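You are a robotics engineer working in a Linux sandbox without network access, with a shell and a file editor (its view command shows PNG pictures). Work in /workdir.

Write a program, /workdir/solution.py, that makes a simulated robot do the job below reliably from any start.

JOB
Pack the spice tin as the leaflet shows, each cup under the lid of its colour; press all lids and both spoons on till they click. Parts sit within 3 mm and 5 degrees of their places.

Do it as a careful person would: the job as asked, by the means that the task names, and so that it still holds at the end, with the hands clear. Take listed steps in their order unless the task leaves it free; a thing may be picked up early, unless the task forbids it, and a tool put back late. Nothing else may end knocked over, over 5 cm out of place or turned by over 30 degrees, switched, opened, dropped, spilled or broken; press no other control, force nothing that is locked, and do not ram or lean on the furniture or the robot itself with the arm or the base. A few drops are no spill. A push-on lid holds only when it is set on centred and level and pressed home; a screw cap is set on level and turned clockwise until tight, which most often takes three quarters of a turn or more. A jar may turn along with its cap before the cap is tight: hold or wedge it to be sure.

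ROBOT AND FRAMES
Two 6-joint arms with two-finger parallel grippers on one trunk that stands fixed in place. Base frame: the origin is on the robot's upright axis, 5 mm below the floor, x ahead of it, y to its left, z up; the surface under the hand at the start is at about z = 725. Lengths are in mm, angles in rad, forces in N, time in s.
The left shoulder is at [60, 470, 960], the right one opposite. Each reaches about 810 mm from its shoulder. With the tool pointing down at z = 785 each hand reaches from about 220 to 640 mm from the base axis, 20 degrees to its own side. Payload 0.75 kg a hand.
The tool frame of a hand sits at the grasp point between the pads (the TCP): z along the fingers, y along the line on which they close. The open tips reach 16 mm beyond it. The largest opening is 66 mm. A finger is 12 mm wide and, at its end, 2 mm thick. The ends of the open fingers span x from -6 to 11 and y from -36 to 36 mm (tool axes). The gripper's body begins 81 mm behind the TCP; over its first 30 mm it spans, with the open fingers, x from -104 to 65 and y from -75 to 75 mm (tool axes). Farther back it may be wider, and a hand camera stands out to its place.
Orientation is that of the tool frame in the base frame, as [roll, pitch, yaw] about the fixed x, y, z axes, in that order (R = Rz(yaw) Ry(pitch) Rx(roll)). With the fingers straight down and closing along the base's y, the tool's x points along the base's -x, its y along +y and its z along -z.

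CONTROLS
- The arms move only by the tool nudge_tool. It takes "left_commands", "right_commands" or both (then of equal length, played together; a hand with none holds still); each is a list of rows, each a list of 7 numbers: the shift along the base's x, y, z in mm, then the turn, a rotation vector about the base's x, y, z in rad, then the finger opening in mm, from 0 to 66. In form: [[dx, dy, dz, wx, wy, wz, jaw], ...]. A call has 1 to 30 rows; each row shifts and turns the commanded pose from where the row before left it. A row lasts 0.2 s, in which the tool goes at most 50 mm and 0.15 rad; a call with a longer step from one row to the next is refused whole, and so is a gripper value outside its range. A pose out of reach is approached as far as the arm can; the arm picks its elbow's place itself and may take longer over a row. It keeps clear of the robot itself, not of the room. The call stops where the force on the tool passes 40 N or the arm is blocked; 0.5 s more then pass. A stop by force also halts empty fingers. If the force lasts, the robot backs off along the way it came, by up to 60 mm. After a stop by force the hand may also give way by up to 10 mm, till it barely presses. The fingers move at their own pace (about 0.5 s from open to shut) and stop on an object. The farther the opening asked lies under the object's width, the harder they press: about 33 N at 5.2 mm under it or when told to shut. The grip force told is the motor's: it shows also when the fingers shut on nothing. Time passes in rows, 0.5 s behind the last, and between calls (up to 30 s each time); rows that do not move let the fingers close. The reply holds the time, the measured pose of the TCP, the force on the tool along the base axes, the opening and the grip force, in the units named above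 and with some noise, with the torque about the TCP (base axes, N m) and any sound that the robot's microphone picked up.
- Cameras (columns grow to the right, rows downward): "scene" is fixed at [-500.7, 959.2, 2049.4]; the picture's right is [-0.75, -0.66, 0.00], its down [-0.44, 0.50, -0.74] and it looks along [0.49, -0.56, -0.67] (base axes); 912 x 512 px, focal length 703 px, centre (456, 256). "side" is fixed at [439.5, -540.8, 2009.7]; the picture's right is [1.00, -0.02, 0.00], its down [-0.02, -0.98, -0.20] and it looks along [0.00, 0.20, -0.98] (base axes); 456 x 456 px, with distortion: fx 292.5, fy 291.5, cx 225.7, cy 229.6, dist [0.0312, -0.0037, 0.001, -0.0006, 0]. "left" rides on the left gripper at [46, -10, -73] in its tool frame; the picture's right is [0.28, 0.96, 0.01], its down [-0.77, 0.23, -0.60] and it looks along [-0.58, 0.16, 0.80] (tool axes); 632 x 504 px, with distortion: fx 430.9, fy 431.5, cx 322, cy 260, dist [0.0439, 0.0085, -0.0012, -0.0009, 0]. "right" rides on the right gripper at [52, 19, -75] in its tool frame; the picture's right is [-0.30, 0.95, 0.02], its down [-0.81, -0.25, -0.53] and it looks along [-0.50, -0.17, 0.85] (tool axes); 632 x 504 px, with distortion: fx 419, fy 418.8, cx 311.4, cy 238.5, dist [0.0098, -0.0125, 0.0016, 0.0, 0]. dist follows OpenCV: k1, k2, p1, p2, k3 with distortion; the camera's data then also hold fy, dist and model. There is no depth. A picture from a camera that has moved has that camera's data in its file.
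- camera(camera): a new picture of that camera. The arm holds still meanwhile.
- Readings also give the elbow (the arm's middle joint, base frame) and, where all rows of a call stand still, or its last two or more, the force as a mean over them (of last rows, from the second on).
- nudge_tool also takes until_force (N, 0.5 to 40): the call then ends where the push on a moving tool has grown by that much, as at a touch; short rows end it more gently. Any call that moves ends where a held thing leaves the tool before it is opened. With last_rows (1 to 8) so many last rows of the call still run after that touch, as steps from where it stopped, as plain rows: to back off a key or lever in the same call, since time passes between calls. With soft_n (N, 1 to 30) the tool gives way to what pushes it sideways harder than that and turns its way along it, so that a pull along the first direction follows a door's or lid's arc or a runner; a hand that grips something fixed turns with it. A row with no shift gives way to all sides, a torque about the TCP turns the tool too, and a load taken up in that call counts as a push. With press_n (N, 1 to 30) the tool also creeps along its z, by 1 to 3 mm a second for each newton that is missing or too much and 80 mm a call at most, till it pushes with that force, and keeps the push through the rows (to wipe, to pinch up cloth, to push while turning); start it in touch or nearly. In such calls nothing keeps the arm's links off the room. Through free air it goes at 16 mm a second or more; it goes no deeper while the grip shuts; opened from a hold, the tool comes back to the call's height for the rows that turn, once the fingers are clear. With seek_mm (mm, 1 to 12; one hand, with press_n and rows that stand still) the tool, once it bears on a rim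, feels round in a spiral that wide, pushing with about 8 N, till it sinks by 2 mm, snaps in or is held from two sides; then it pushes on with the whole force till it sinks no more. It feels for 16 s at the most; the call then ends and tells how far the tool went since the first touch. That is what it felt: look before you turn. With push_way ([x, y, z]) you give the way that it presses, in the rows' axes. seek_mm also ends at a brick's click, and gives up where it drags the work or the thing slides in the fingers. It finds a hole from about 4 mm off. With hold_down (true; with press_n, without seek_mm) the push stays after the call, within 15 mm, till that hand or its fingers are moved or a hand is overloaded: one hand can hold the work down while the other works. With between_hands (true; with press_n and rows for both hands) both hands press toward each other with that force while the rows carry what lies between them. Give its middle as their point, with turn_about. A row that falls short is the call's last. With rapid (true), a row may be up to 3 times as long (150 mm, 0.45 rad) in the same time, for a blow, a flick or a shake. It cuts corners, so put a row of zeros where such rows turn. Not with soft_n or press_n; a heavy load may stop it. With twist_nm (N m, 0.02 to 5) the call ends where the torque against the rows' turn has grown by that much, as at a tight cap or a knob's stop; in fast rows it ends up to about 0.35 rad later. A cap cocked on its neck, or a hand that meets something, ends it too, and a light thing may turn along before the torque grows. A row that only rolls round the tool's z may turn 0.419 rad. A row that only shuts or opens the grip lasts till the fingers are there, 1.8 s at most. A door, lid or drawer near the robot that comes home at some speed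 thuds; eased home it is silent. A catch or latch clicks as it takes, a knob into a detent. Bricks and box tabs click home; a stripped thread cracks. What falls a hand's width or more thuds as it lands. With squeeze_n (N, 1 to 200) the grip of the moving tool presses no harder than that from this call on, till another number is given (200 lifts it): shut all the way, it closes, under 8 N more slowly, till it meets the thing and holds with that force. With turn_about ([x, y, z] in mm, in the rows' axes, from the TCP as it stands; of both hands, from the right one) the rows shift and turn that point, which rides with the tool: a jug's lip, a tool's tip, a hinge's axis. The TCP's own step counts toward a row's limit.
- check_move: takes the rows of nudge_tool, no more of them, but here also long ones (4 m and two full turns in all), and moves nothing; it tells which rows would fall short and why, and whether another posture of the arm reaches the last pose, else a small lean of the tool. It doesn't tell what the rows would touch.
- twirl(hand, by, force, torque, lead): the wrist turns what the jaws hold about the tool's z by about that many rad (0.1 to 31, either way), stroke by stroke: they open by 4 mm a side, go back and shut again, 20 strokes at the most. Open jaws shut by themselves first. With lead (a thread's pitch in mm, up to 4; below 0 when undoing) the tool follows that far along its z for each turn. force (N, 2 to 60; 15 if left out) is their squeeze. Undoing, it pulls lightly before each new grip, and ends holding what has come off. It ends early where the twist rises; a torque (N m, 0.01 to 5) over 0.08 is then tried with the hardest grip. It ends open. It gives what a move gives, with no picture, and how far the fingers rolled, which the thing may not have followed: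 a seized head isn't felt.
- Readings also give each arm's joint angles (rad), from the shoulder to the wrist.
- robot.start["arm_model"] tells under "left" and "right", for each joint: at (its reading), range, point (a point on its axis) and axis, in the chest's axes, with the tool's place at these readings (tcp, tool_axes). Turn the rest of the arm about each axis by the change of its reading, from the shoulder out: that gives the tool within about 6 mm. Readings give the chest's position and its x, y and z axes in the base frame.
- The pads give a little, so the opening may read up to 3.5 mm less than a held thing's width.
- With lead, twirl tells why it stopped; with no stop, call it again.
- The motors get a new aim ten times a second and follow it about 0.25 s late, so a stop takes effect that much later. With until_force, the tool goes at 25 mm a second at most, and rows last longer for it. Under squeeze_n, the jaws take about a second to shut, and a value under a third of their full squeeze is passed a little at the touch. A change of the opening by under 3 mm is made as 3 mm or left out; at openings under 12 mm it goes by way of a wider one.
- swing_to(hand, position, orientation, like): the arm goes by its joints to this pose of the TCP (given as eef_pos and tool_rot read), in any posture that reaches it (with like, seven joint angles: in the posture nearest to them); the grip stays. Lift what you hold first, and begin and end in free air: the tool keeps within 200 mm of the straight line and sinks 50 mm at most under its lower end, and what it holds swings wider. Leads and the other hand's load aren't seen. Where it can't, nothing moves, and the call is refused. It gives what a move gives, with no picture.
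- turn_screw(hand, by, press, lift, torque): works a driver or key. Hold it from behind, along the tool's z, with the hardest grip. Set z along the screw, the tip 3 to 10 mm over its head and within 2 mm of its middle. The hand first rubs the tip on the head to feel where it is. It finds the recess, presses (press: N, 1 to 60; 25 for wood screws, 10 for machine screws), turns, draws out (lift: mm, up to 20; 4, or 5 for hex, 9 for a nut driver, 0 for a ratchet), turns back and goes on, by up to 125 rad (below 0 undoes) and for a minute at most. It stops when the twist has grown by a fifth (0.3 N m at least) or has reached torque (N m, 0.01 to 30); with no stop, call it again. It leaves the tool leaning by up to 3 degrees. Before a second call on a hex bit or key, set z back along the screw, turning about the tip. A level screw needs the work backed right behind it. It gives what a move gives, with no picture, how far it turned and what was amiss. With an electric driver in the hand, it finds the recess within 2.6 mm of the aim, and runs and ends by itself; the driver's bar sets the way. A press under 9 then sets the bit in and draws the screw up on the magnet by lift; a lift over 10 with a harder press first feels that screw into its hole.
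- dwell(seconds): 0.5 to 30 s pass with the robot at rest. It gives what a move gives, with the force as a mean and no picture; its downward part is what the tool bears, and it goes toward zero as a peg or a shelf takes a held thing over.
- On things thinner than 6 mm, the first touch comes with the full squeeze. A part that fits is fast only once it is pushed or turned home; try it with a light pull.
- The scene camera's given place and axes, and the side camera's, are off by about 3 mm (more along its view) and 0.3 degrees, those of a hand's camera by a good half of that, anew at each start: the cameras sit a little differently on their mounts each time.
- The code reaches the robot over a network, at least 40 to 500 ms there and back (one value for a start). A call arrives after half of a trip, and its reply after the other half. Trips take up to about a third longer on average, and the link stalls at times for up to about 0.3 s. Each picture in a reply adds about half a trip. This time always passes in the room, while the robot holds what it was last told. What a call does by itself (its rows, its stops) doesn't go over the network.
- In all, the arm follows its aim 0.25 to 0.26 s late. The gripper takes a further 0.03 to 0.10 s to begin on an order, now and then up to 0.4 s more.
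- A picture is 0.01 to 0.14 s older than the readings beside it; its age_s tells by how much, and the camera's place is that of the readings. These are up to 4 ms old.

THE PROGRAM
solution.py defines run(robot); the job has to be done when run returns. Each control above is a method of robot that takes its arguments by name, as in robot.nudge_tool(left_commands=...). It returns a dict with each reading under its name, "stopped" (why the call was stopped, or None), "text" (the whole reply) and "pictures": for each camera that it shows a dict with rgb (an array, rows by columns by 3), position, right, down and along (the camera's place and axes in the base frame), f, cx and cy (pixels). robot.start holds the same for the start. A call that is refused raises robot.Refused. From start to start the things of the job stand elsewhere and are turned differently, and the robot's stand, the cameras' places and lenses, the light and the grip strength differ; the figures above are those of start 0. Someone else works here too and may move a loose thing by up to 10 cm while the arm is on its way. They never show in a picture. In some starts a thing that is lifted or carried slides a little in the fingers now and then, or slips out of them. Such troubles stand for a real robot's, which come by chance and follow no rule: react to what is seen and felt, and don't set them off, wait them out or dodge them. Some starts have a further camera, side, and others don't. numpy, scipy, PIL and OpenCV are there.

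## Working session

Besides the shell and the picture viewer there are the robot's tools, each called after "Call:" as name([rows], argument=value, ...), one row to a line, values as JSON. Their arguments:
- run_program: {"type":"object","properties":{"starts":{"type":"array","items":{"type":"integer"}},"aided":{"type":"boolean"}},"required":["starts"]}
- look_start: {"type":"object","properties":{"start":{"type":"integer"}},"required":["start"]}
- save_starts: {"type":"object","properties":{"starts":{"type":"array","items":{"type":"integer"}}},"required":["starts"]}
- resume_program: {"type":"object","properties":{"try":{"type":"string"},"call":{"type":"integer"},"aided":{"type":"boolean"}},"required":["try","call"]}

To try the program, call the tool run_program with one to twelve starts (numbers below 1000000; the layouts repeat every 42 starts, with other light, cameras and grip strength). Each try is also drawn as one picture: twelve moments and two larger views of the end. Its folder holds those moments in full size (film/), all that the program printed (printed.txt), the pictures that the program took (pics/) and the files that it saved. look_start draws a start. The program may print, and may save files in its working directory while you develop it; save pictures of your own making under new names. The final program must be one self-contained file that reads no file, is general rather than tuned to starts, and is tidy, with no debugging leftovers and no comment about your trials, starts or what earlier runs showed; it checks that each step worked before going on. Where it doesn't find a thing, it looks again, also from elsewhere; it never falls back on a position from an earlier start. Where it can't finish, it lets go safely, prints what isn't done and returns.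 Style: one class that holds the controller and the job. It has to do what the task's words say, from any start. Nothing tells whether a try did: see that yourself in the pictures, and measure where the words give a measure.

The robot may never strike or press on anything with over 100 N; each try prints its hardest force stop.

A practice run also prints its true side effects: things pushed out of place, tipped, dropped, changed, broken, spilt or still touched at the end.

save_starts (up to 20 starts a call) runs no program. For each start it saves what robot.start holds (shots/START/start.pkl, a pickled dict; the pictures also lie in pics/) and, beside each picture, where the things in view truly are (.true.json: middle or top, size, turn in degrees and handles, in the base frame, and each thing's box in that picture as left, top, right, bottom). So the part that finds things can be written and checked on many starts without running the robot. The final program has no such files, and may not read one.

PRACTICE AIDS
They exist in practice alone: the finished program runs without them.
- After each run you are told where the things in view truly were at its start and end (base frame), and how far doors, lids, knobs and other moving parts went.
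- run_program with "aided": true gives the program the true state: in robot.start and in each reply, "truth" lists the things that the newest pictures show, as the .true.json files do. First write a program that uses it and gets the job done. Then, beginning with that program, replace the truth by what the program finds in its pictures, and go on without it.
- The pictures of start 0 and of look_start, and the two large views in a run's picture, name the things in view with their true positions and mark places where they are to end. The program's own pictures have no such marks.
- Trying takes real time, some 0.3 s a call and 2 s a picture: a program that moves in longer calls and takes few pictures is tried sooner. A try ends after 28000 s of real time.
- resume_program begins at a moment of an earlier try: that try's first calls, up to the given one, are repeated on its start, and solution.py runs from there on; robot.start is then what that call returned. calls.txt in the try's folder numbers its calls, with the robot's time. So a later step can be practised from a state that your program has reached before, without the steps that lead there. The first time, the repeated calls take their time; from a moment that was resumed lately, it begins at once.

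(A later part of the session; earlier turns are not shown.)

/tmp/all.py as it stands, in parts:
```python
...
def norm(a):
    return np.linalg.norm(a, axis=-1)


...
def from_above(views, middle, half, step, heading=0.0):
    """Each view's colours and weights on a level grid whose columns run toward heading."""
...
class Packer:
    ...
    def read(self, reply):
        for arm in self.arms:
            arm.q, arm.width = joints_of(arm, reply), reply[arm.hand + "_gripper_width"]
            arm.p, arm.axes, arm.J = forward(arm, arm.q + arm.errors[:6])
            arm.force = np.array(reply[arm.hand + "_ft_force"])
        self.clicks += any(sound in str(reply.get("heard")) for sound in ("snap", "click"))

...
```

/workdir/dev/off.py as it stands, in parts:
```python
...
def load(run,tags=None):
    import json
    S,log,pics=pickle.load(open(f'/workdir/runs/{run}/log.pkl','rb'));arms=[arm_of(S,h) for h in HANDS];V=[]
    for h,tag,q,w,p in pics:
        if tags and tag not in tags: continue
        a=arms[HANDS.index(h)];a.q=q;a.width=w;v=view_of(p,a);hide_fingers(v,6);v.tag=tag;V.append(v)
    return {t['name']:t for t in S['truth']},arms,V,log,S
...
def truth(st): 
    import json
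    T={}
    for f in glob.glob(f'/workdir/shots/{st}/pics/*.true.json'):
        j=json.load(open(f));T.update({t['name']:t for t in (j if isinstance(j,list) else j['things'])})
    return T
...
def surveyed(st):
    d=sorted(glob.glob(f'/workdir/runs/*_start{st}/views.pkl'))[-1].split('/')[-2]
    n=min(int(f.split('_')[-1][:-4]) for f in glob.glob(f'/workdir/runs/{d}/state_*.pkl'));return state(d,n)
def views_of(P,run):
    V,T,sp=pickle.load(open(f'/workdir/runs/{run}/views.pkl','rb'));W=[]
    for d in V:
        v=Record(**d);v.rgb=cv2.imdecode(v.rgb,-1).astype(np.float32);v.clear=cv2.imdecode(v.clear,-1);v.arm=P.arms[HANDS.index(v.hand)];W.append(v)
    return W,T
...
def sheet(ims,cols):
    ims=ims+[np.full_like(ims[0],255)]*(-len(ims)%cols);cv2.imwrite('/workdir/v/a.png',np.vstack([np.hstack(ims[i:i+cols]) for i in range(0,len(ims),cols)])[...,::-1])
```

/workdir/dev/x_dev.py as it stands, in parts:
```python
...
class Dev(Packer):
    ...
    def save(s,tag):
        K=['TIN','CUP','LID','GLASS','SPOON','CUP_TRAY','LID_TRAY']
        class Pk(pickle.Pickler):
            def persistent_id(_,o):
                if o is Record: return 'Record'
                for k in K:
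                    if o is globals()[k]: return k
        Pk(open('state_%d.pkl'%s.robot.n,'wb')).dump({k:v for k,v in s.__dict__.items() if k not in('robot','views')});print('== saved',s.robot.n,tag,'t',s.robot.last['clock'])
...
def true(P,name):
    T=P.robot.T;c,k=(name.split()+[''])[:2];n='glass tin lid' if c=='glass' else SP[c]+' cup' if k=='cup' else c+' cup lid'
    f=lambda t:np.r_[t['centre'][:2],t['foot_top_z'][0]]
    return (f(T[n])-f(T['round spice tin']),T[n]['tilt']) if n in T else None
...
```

View /workdir/v/a.png

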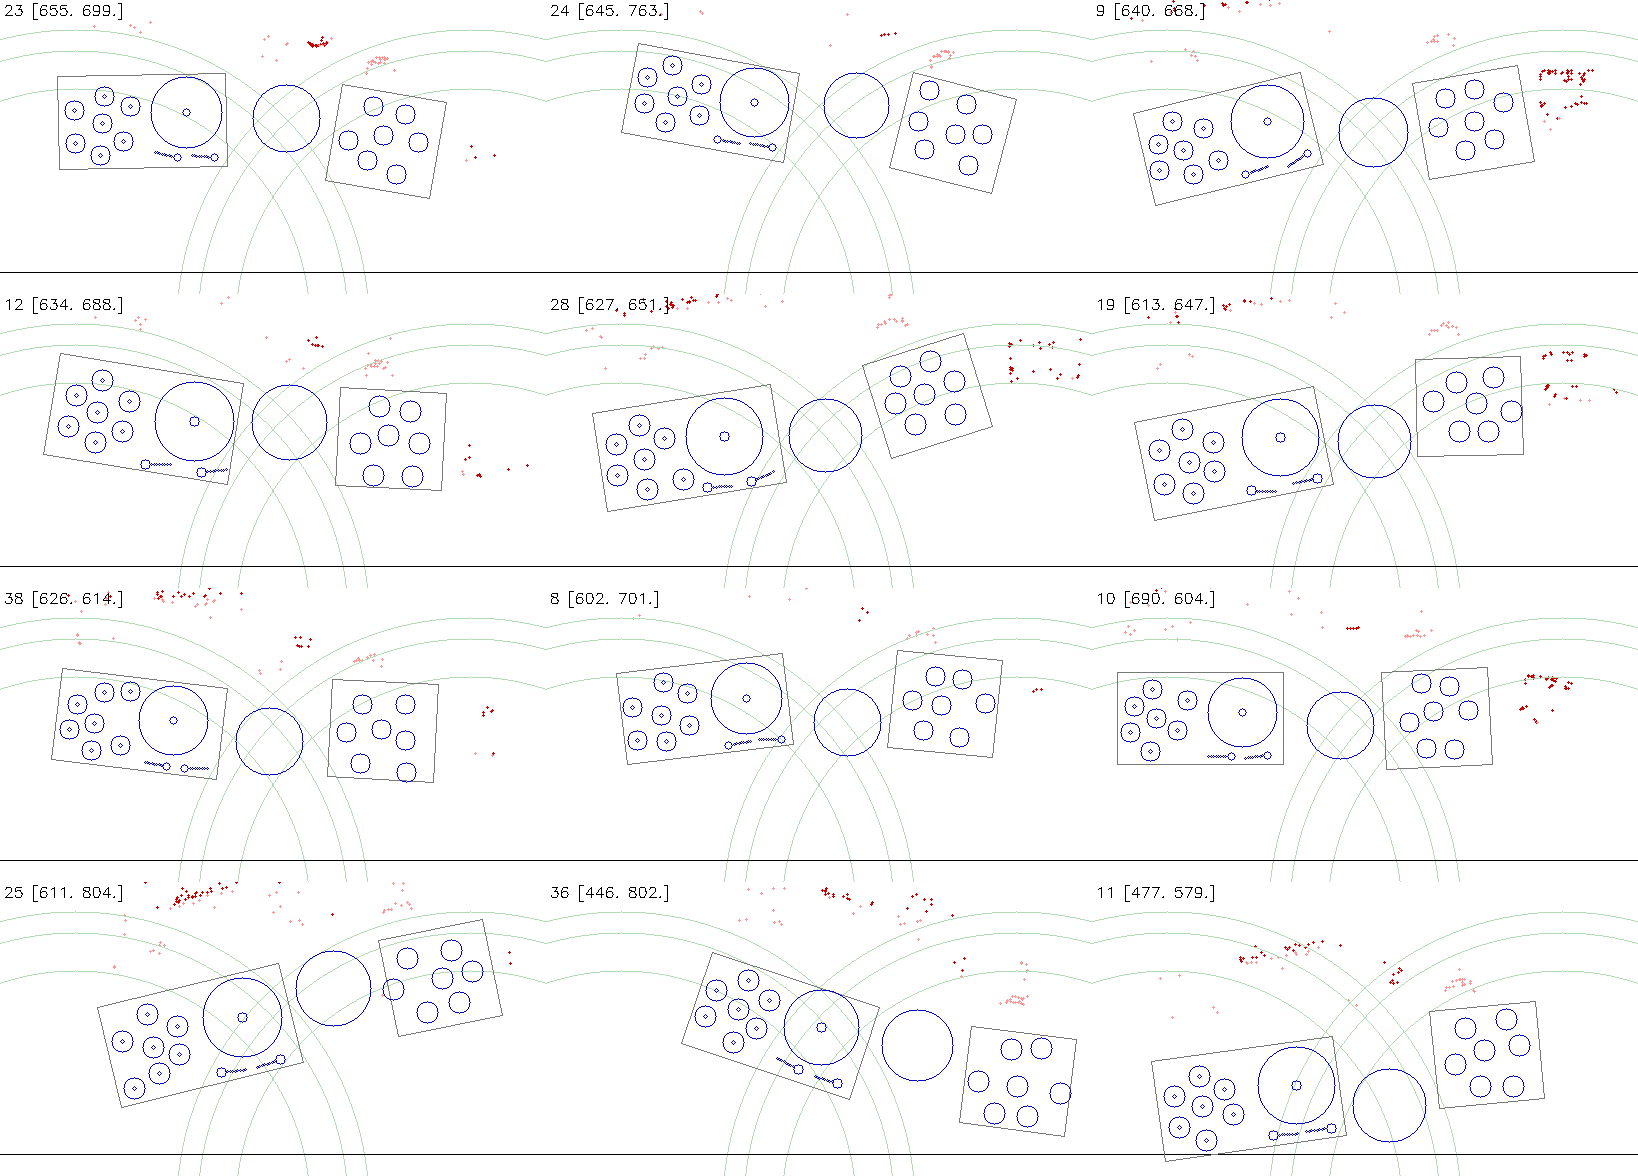

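```bash
cd /workdir && cat > /tmp/t.py <<'E'
exec(open('/workdir/dev/off.py').read())
S=np.array([[60,-470],[60,470]])
for st in range(40):
    T=truth(st);d=lambda n:norm(np.array(T[n]['centre'][:2])-S)
    t,g=d('round spice tin'),d('glass tin lid');c=np.array([d(n) for n in T if n.endswith(' cup')]);l=np.array([d(n) for n in T if n.endswith('cup lid')])
    print(st,np.array(T['round spice tin']['centre'][:2],int),'tin',t.astype(int),'glass',g.astype(int),'need',int(np.maximum(t,g).min()),'cups',int(c[:,0].min()),int(c[:,0].max()),'lids',int(l[:,1].min()),int(l[:,1].max()),'glass x',T['glass tin lid']['centre'][0])
E
python /tmp/t.py; python - <<'E'
from PIL import Image,ImageDraw
import json
ims=[]
for st in (23,24,27,25,8,9,12,10):
    j=json.load(open(f'/workdir/shots/{st}/pics/000_side.true.json'));b=[t for t in j['things'] if t['name']=='round spice tin'][0];k=[v for k,v in b.items() if 'box' in k][0]
    x,y=(k[0]+k[2])/2,(k[1]+k[3])/2;r=(k[2]-k[0])*2.2
    m=Image.open(f'/workdir/shots/{st}/pics/000_side.png').convert('RGB').resize((400,400),Image.LANCZOS,(x-r,y-r,x+r,y+r)).rotate(90);ImageDraw.Draw(m).text((3,3),str(st),fill=(0,255,255));ims.append(m)
c=Image.new('RGB',(1600,800))
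for i,m in enumerate(ims): c.paste(m,(400*(i%4),400*(i//4)))
c.save('/workdir/v/a.png')
E
```

```text
0 [ 425 -130] tin [498 702] glass [702 562] need 702 cups 348 519 lids 392 553 glass x 479.0
1 [470 -58] tin [581 668] glass [733 465] need 668 cups 363 521 lids 243 394 glass x 417.0
2 [ 434 -210] tin [455 776] glass [622 638] need 622 cups 251 393 lids 495 640 glass x 480.0
3 [448 -84] tin [547 676] glass [690 500] need 676 cups 304 471 lids 281 426 glass x 418.0
4 [395  37] tin [607 547] glass [812 396] need 547 cups 339 502 lids 254 401 glass x 401.0
5 [438  24] tin [622 584] glass [820 433] need 584 cups 340 514 lids 258 392 glass x 438.0
6 [496 -83] tin [582 704] glass [698 502] need 698 cups 352 507 lids 275 467 glass x 426.0
7 [ 506 -163] tin [541 774] glass [685 611] need 685 cups 289 459 lids 437 576 glass x 505.0
8 [505 -58] tin [606 690] glass [821 576] need 690 cups 440 595 lids 393 540 glass x 559.0
9 [514 -19] tin [639 667] glass [849 534] need 667 cups 465 603 lids 358 481 glass x 539.0
10 [505  59] tin [691 605] glass [897 508] need 605 cups 464 638 lids 386 534 glass x 536.0
11 [294 -59] tin [472 578] glass [692 415] need 578 cups 303 476 lids 176 313 glass x 340.0
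12 [523 -34] tin [635 684] glass [807 541] need 684 cups 365 548 lids 413 562 glass x 524.0
13 [ 366 -167] tin [430 706] glass [674 529] need 674 cups 349 506 lids 287 424 glass x 432.0
14 [ 505 -150] tin [548 763] glass [704 616] need 704 cups 301 459 lids 470 625 glass x 522.0
15 [435 -67] tin [550 654] glass [693 451] need 654 cups 301 470 lids 226 373 glass x 376.0
16 [ 492 -122] tin [554 732] glass [733 618] need 732 cups 293 467 lids 455 591 glass x 542.0
17 [422 -23] tin [575 611] glass [766 509] need 611 cups 277 446 lids 377 532 glass x 475.0
18 [ 494 -105] tin [567 720] glass [722 535] need 720 cups 318 505 lids 316 457 glass x 470.0
19 [481 -20] tin [616 646] glass [798 503] need 646 cups 479 617 lids 300 447 glass x 488.0
20 [ 424 -104] tin [516 679] glass [713 566] need 679 cups 270 448 lids 372 531 glass x 489.0
21 [503 -89] tin [584 713] glass [817 579] need 713 cups 333 516 lids 452 600 glass x 560.0
22 [ 501 -170] tin [533 777] glass [690 621] need 690 cups 303 461 lids 431 568 glass x 516.0
23 [551 -38] tin [653 706] glass [840 575] need 706 cups 393 564 lids 414 556 glass x 568.0
24 [583 -83] tin [650 761] glass [819 610] need 761 cups 396 598 lids 485 622 glass x 585.0
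25 [ 585 -143] tin [618 807] glass [709 601] need 709 cups 478 615 lids 317 495 glass x 514.0
26 [ 468 -157] tin [514 748] glass [707 622] need 707 cups 277 430 lids 470 624 glass x 528.0
27 [ 510 -111] tin [575 734] glass [817 617] need 734 cups 464 604 lids 427 564 glass x 590.0
28 [487 -20] tin [620 649] glass [814 494] need 649 cups 495 634 lids 309 456 glass x 488.0
29 [457  65] tin [666 567] glass [891 489] need 567 cups 396 562 lids 342 473 glass x 517.0
30 [471  71] tin [679 572] glass [833 414] need 572 cups 474 626 lids 204 355 glass x 427.0
31 [ 422 -123] tin [501 694] glass [739 595] need 694 cups 298 499 lids 409 555 glass x 528.0
32 [394 -87] tin [508 649] glass [717 527] need 649 cups 239 437 lids 334 499 glass x 460.0
33 [387  12] tin [582 562] glass [779 411] need 562 cups 315 526 lids 220 363 glass x 397.0
34 [376  39] tin [599 534] glass [831 366] need 534 cups 366 532 lids 222 377 glass x 383.0
35 [346 -61] tin [499 603] glass [712 449] need 603 cups 264 444 lids 258 396 glass x 388.0
36 [ 436 -239] tin [441 802] glass [626 639] need 626 cups 206 371 lids 475 618 glass x 484.0
37 [431  35] tin [626 571] glass [823 452] need 571 cups 383 580 lids 332 476 glass x 457.0
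38 [466   6] tin [625 616] glass [839 514] need 616 cups 362 553 lids 391 543 glass x 517.0
39 [395 -25] tin [557 597] glass [755 462] need 597 cups 351 516 lids 276 413 glass x 428.0
```

View /workdir/v/a.png

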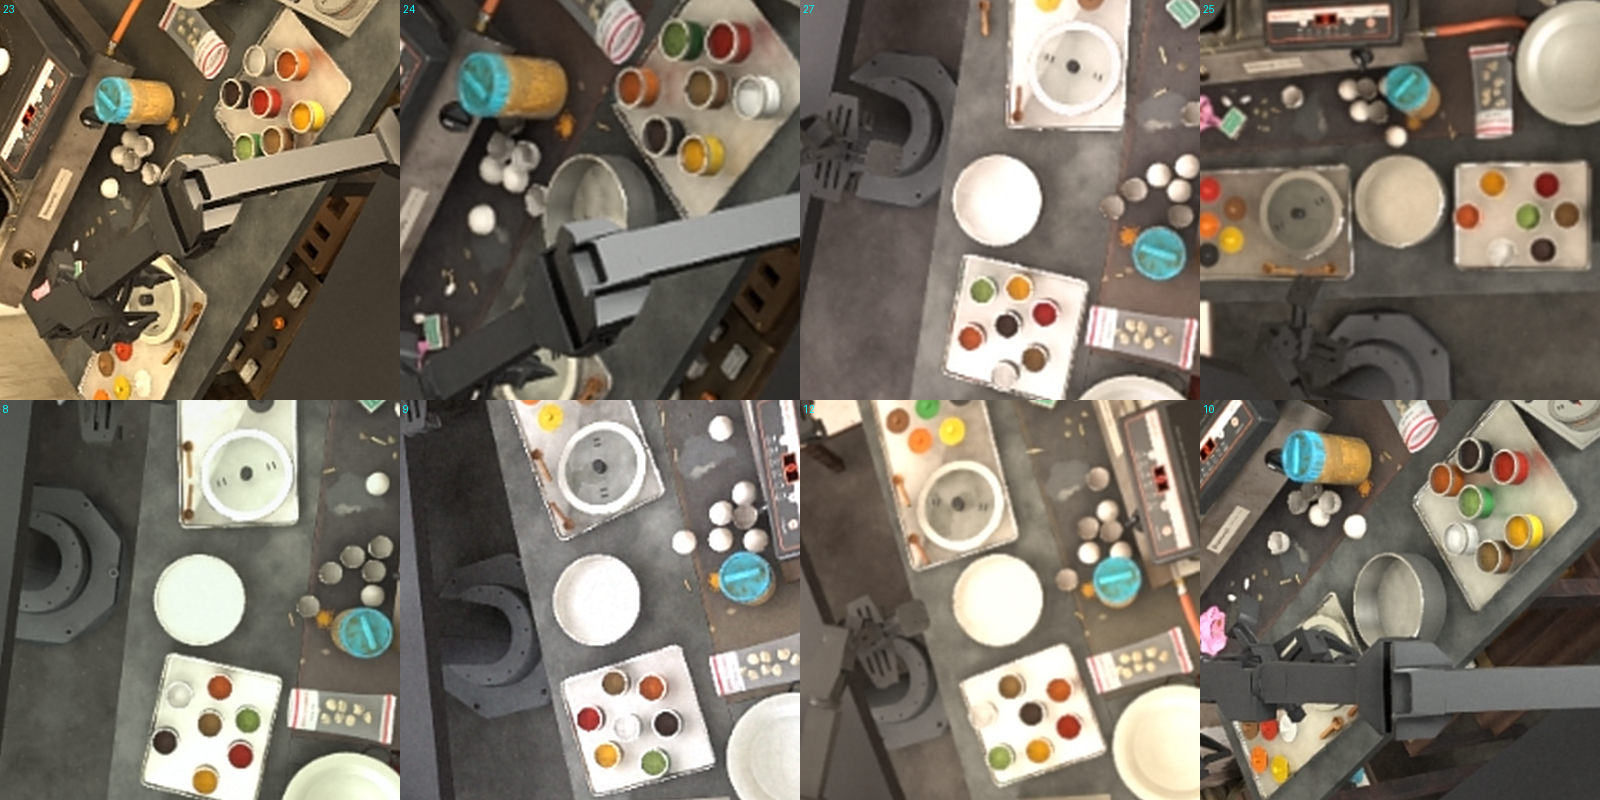

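```bash
cd /workdir && cat > /tmp/t.py <<'E'
exec(open('/workdir/dev/off.py').read())
ims=[]
for st in (25,36,38,19,28,23):
    P=surveyed(st);V,T=views_of(P,f'029_start{st}');mid=P.tin.at+[0,60,14];step=1.2;half=480
    tot=0;w=0
    for c,k in from_above(V[:14],mid,half,step,-np.pi/2): tot=tot+c*k[...,None]**2;w=w+k**2
    im=(tot/(w[...,None]+1e-9)).clip(0,255).astype(np.uint8);n=len(im)//2
    u=lambda p:(int(n-(p[1]-mid[1])/step),int(n+(p[0]-mid[0])/step))
    for t in P.trays: cv2.polylines(im,[np.array([u(t.at+t.axes[:,:2]@(t.kind.half*t.size*c)) for c in ([1,1],[1,-1],[-1,-1],[-1,1])])],True,(0,255,255))
    im=np.ascontiguousarray(im[n-190:n+170][::-1]);cv2.putText(im,'%d %.2f %.2f %.2f'%(st,P.size,*[t.score for t in P.trays]),(3,15),0,.6,(255,0,255),2);ims.append(im)
sheet(ims,2)
E
python /tmp/t.py
```

```text
(no output)
```

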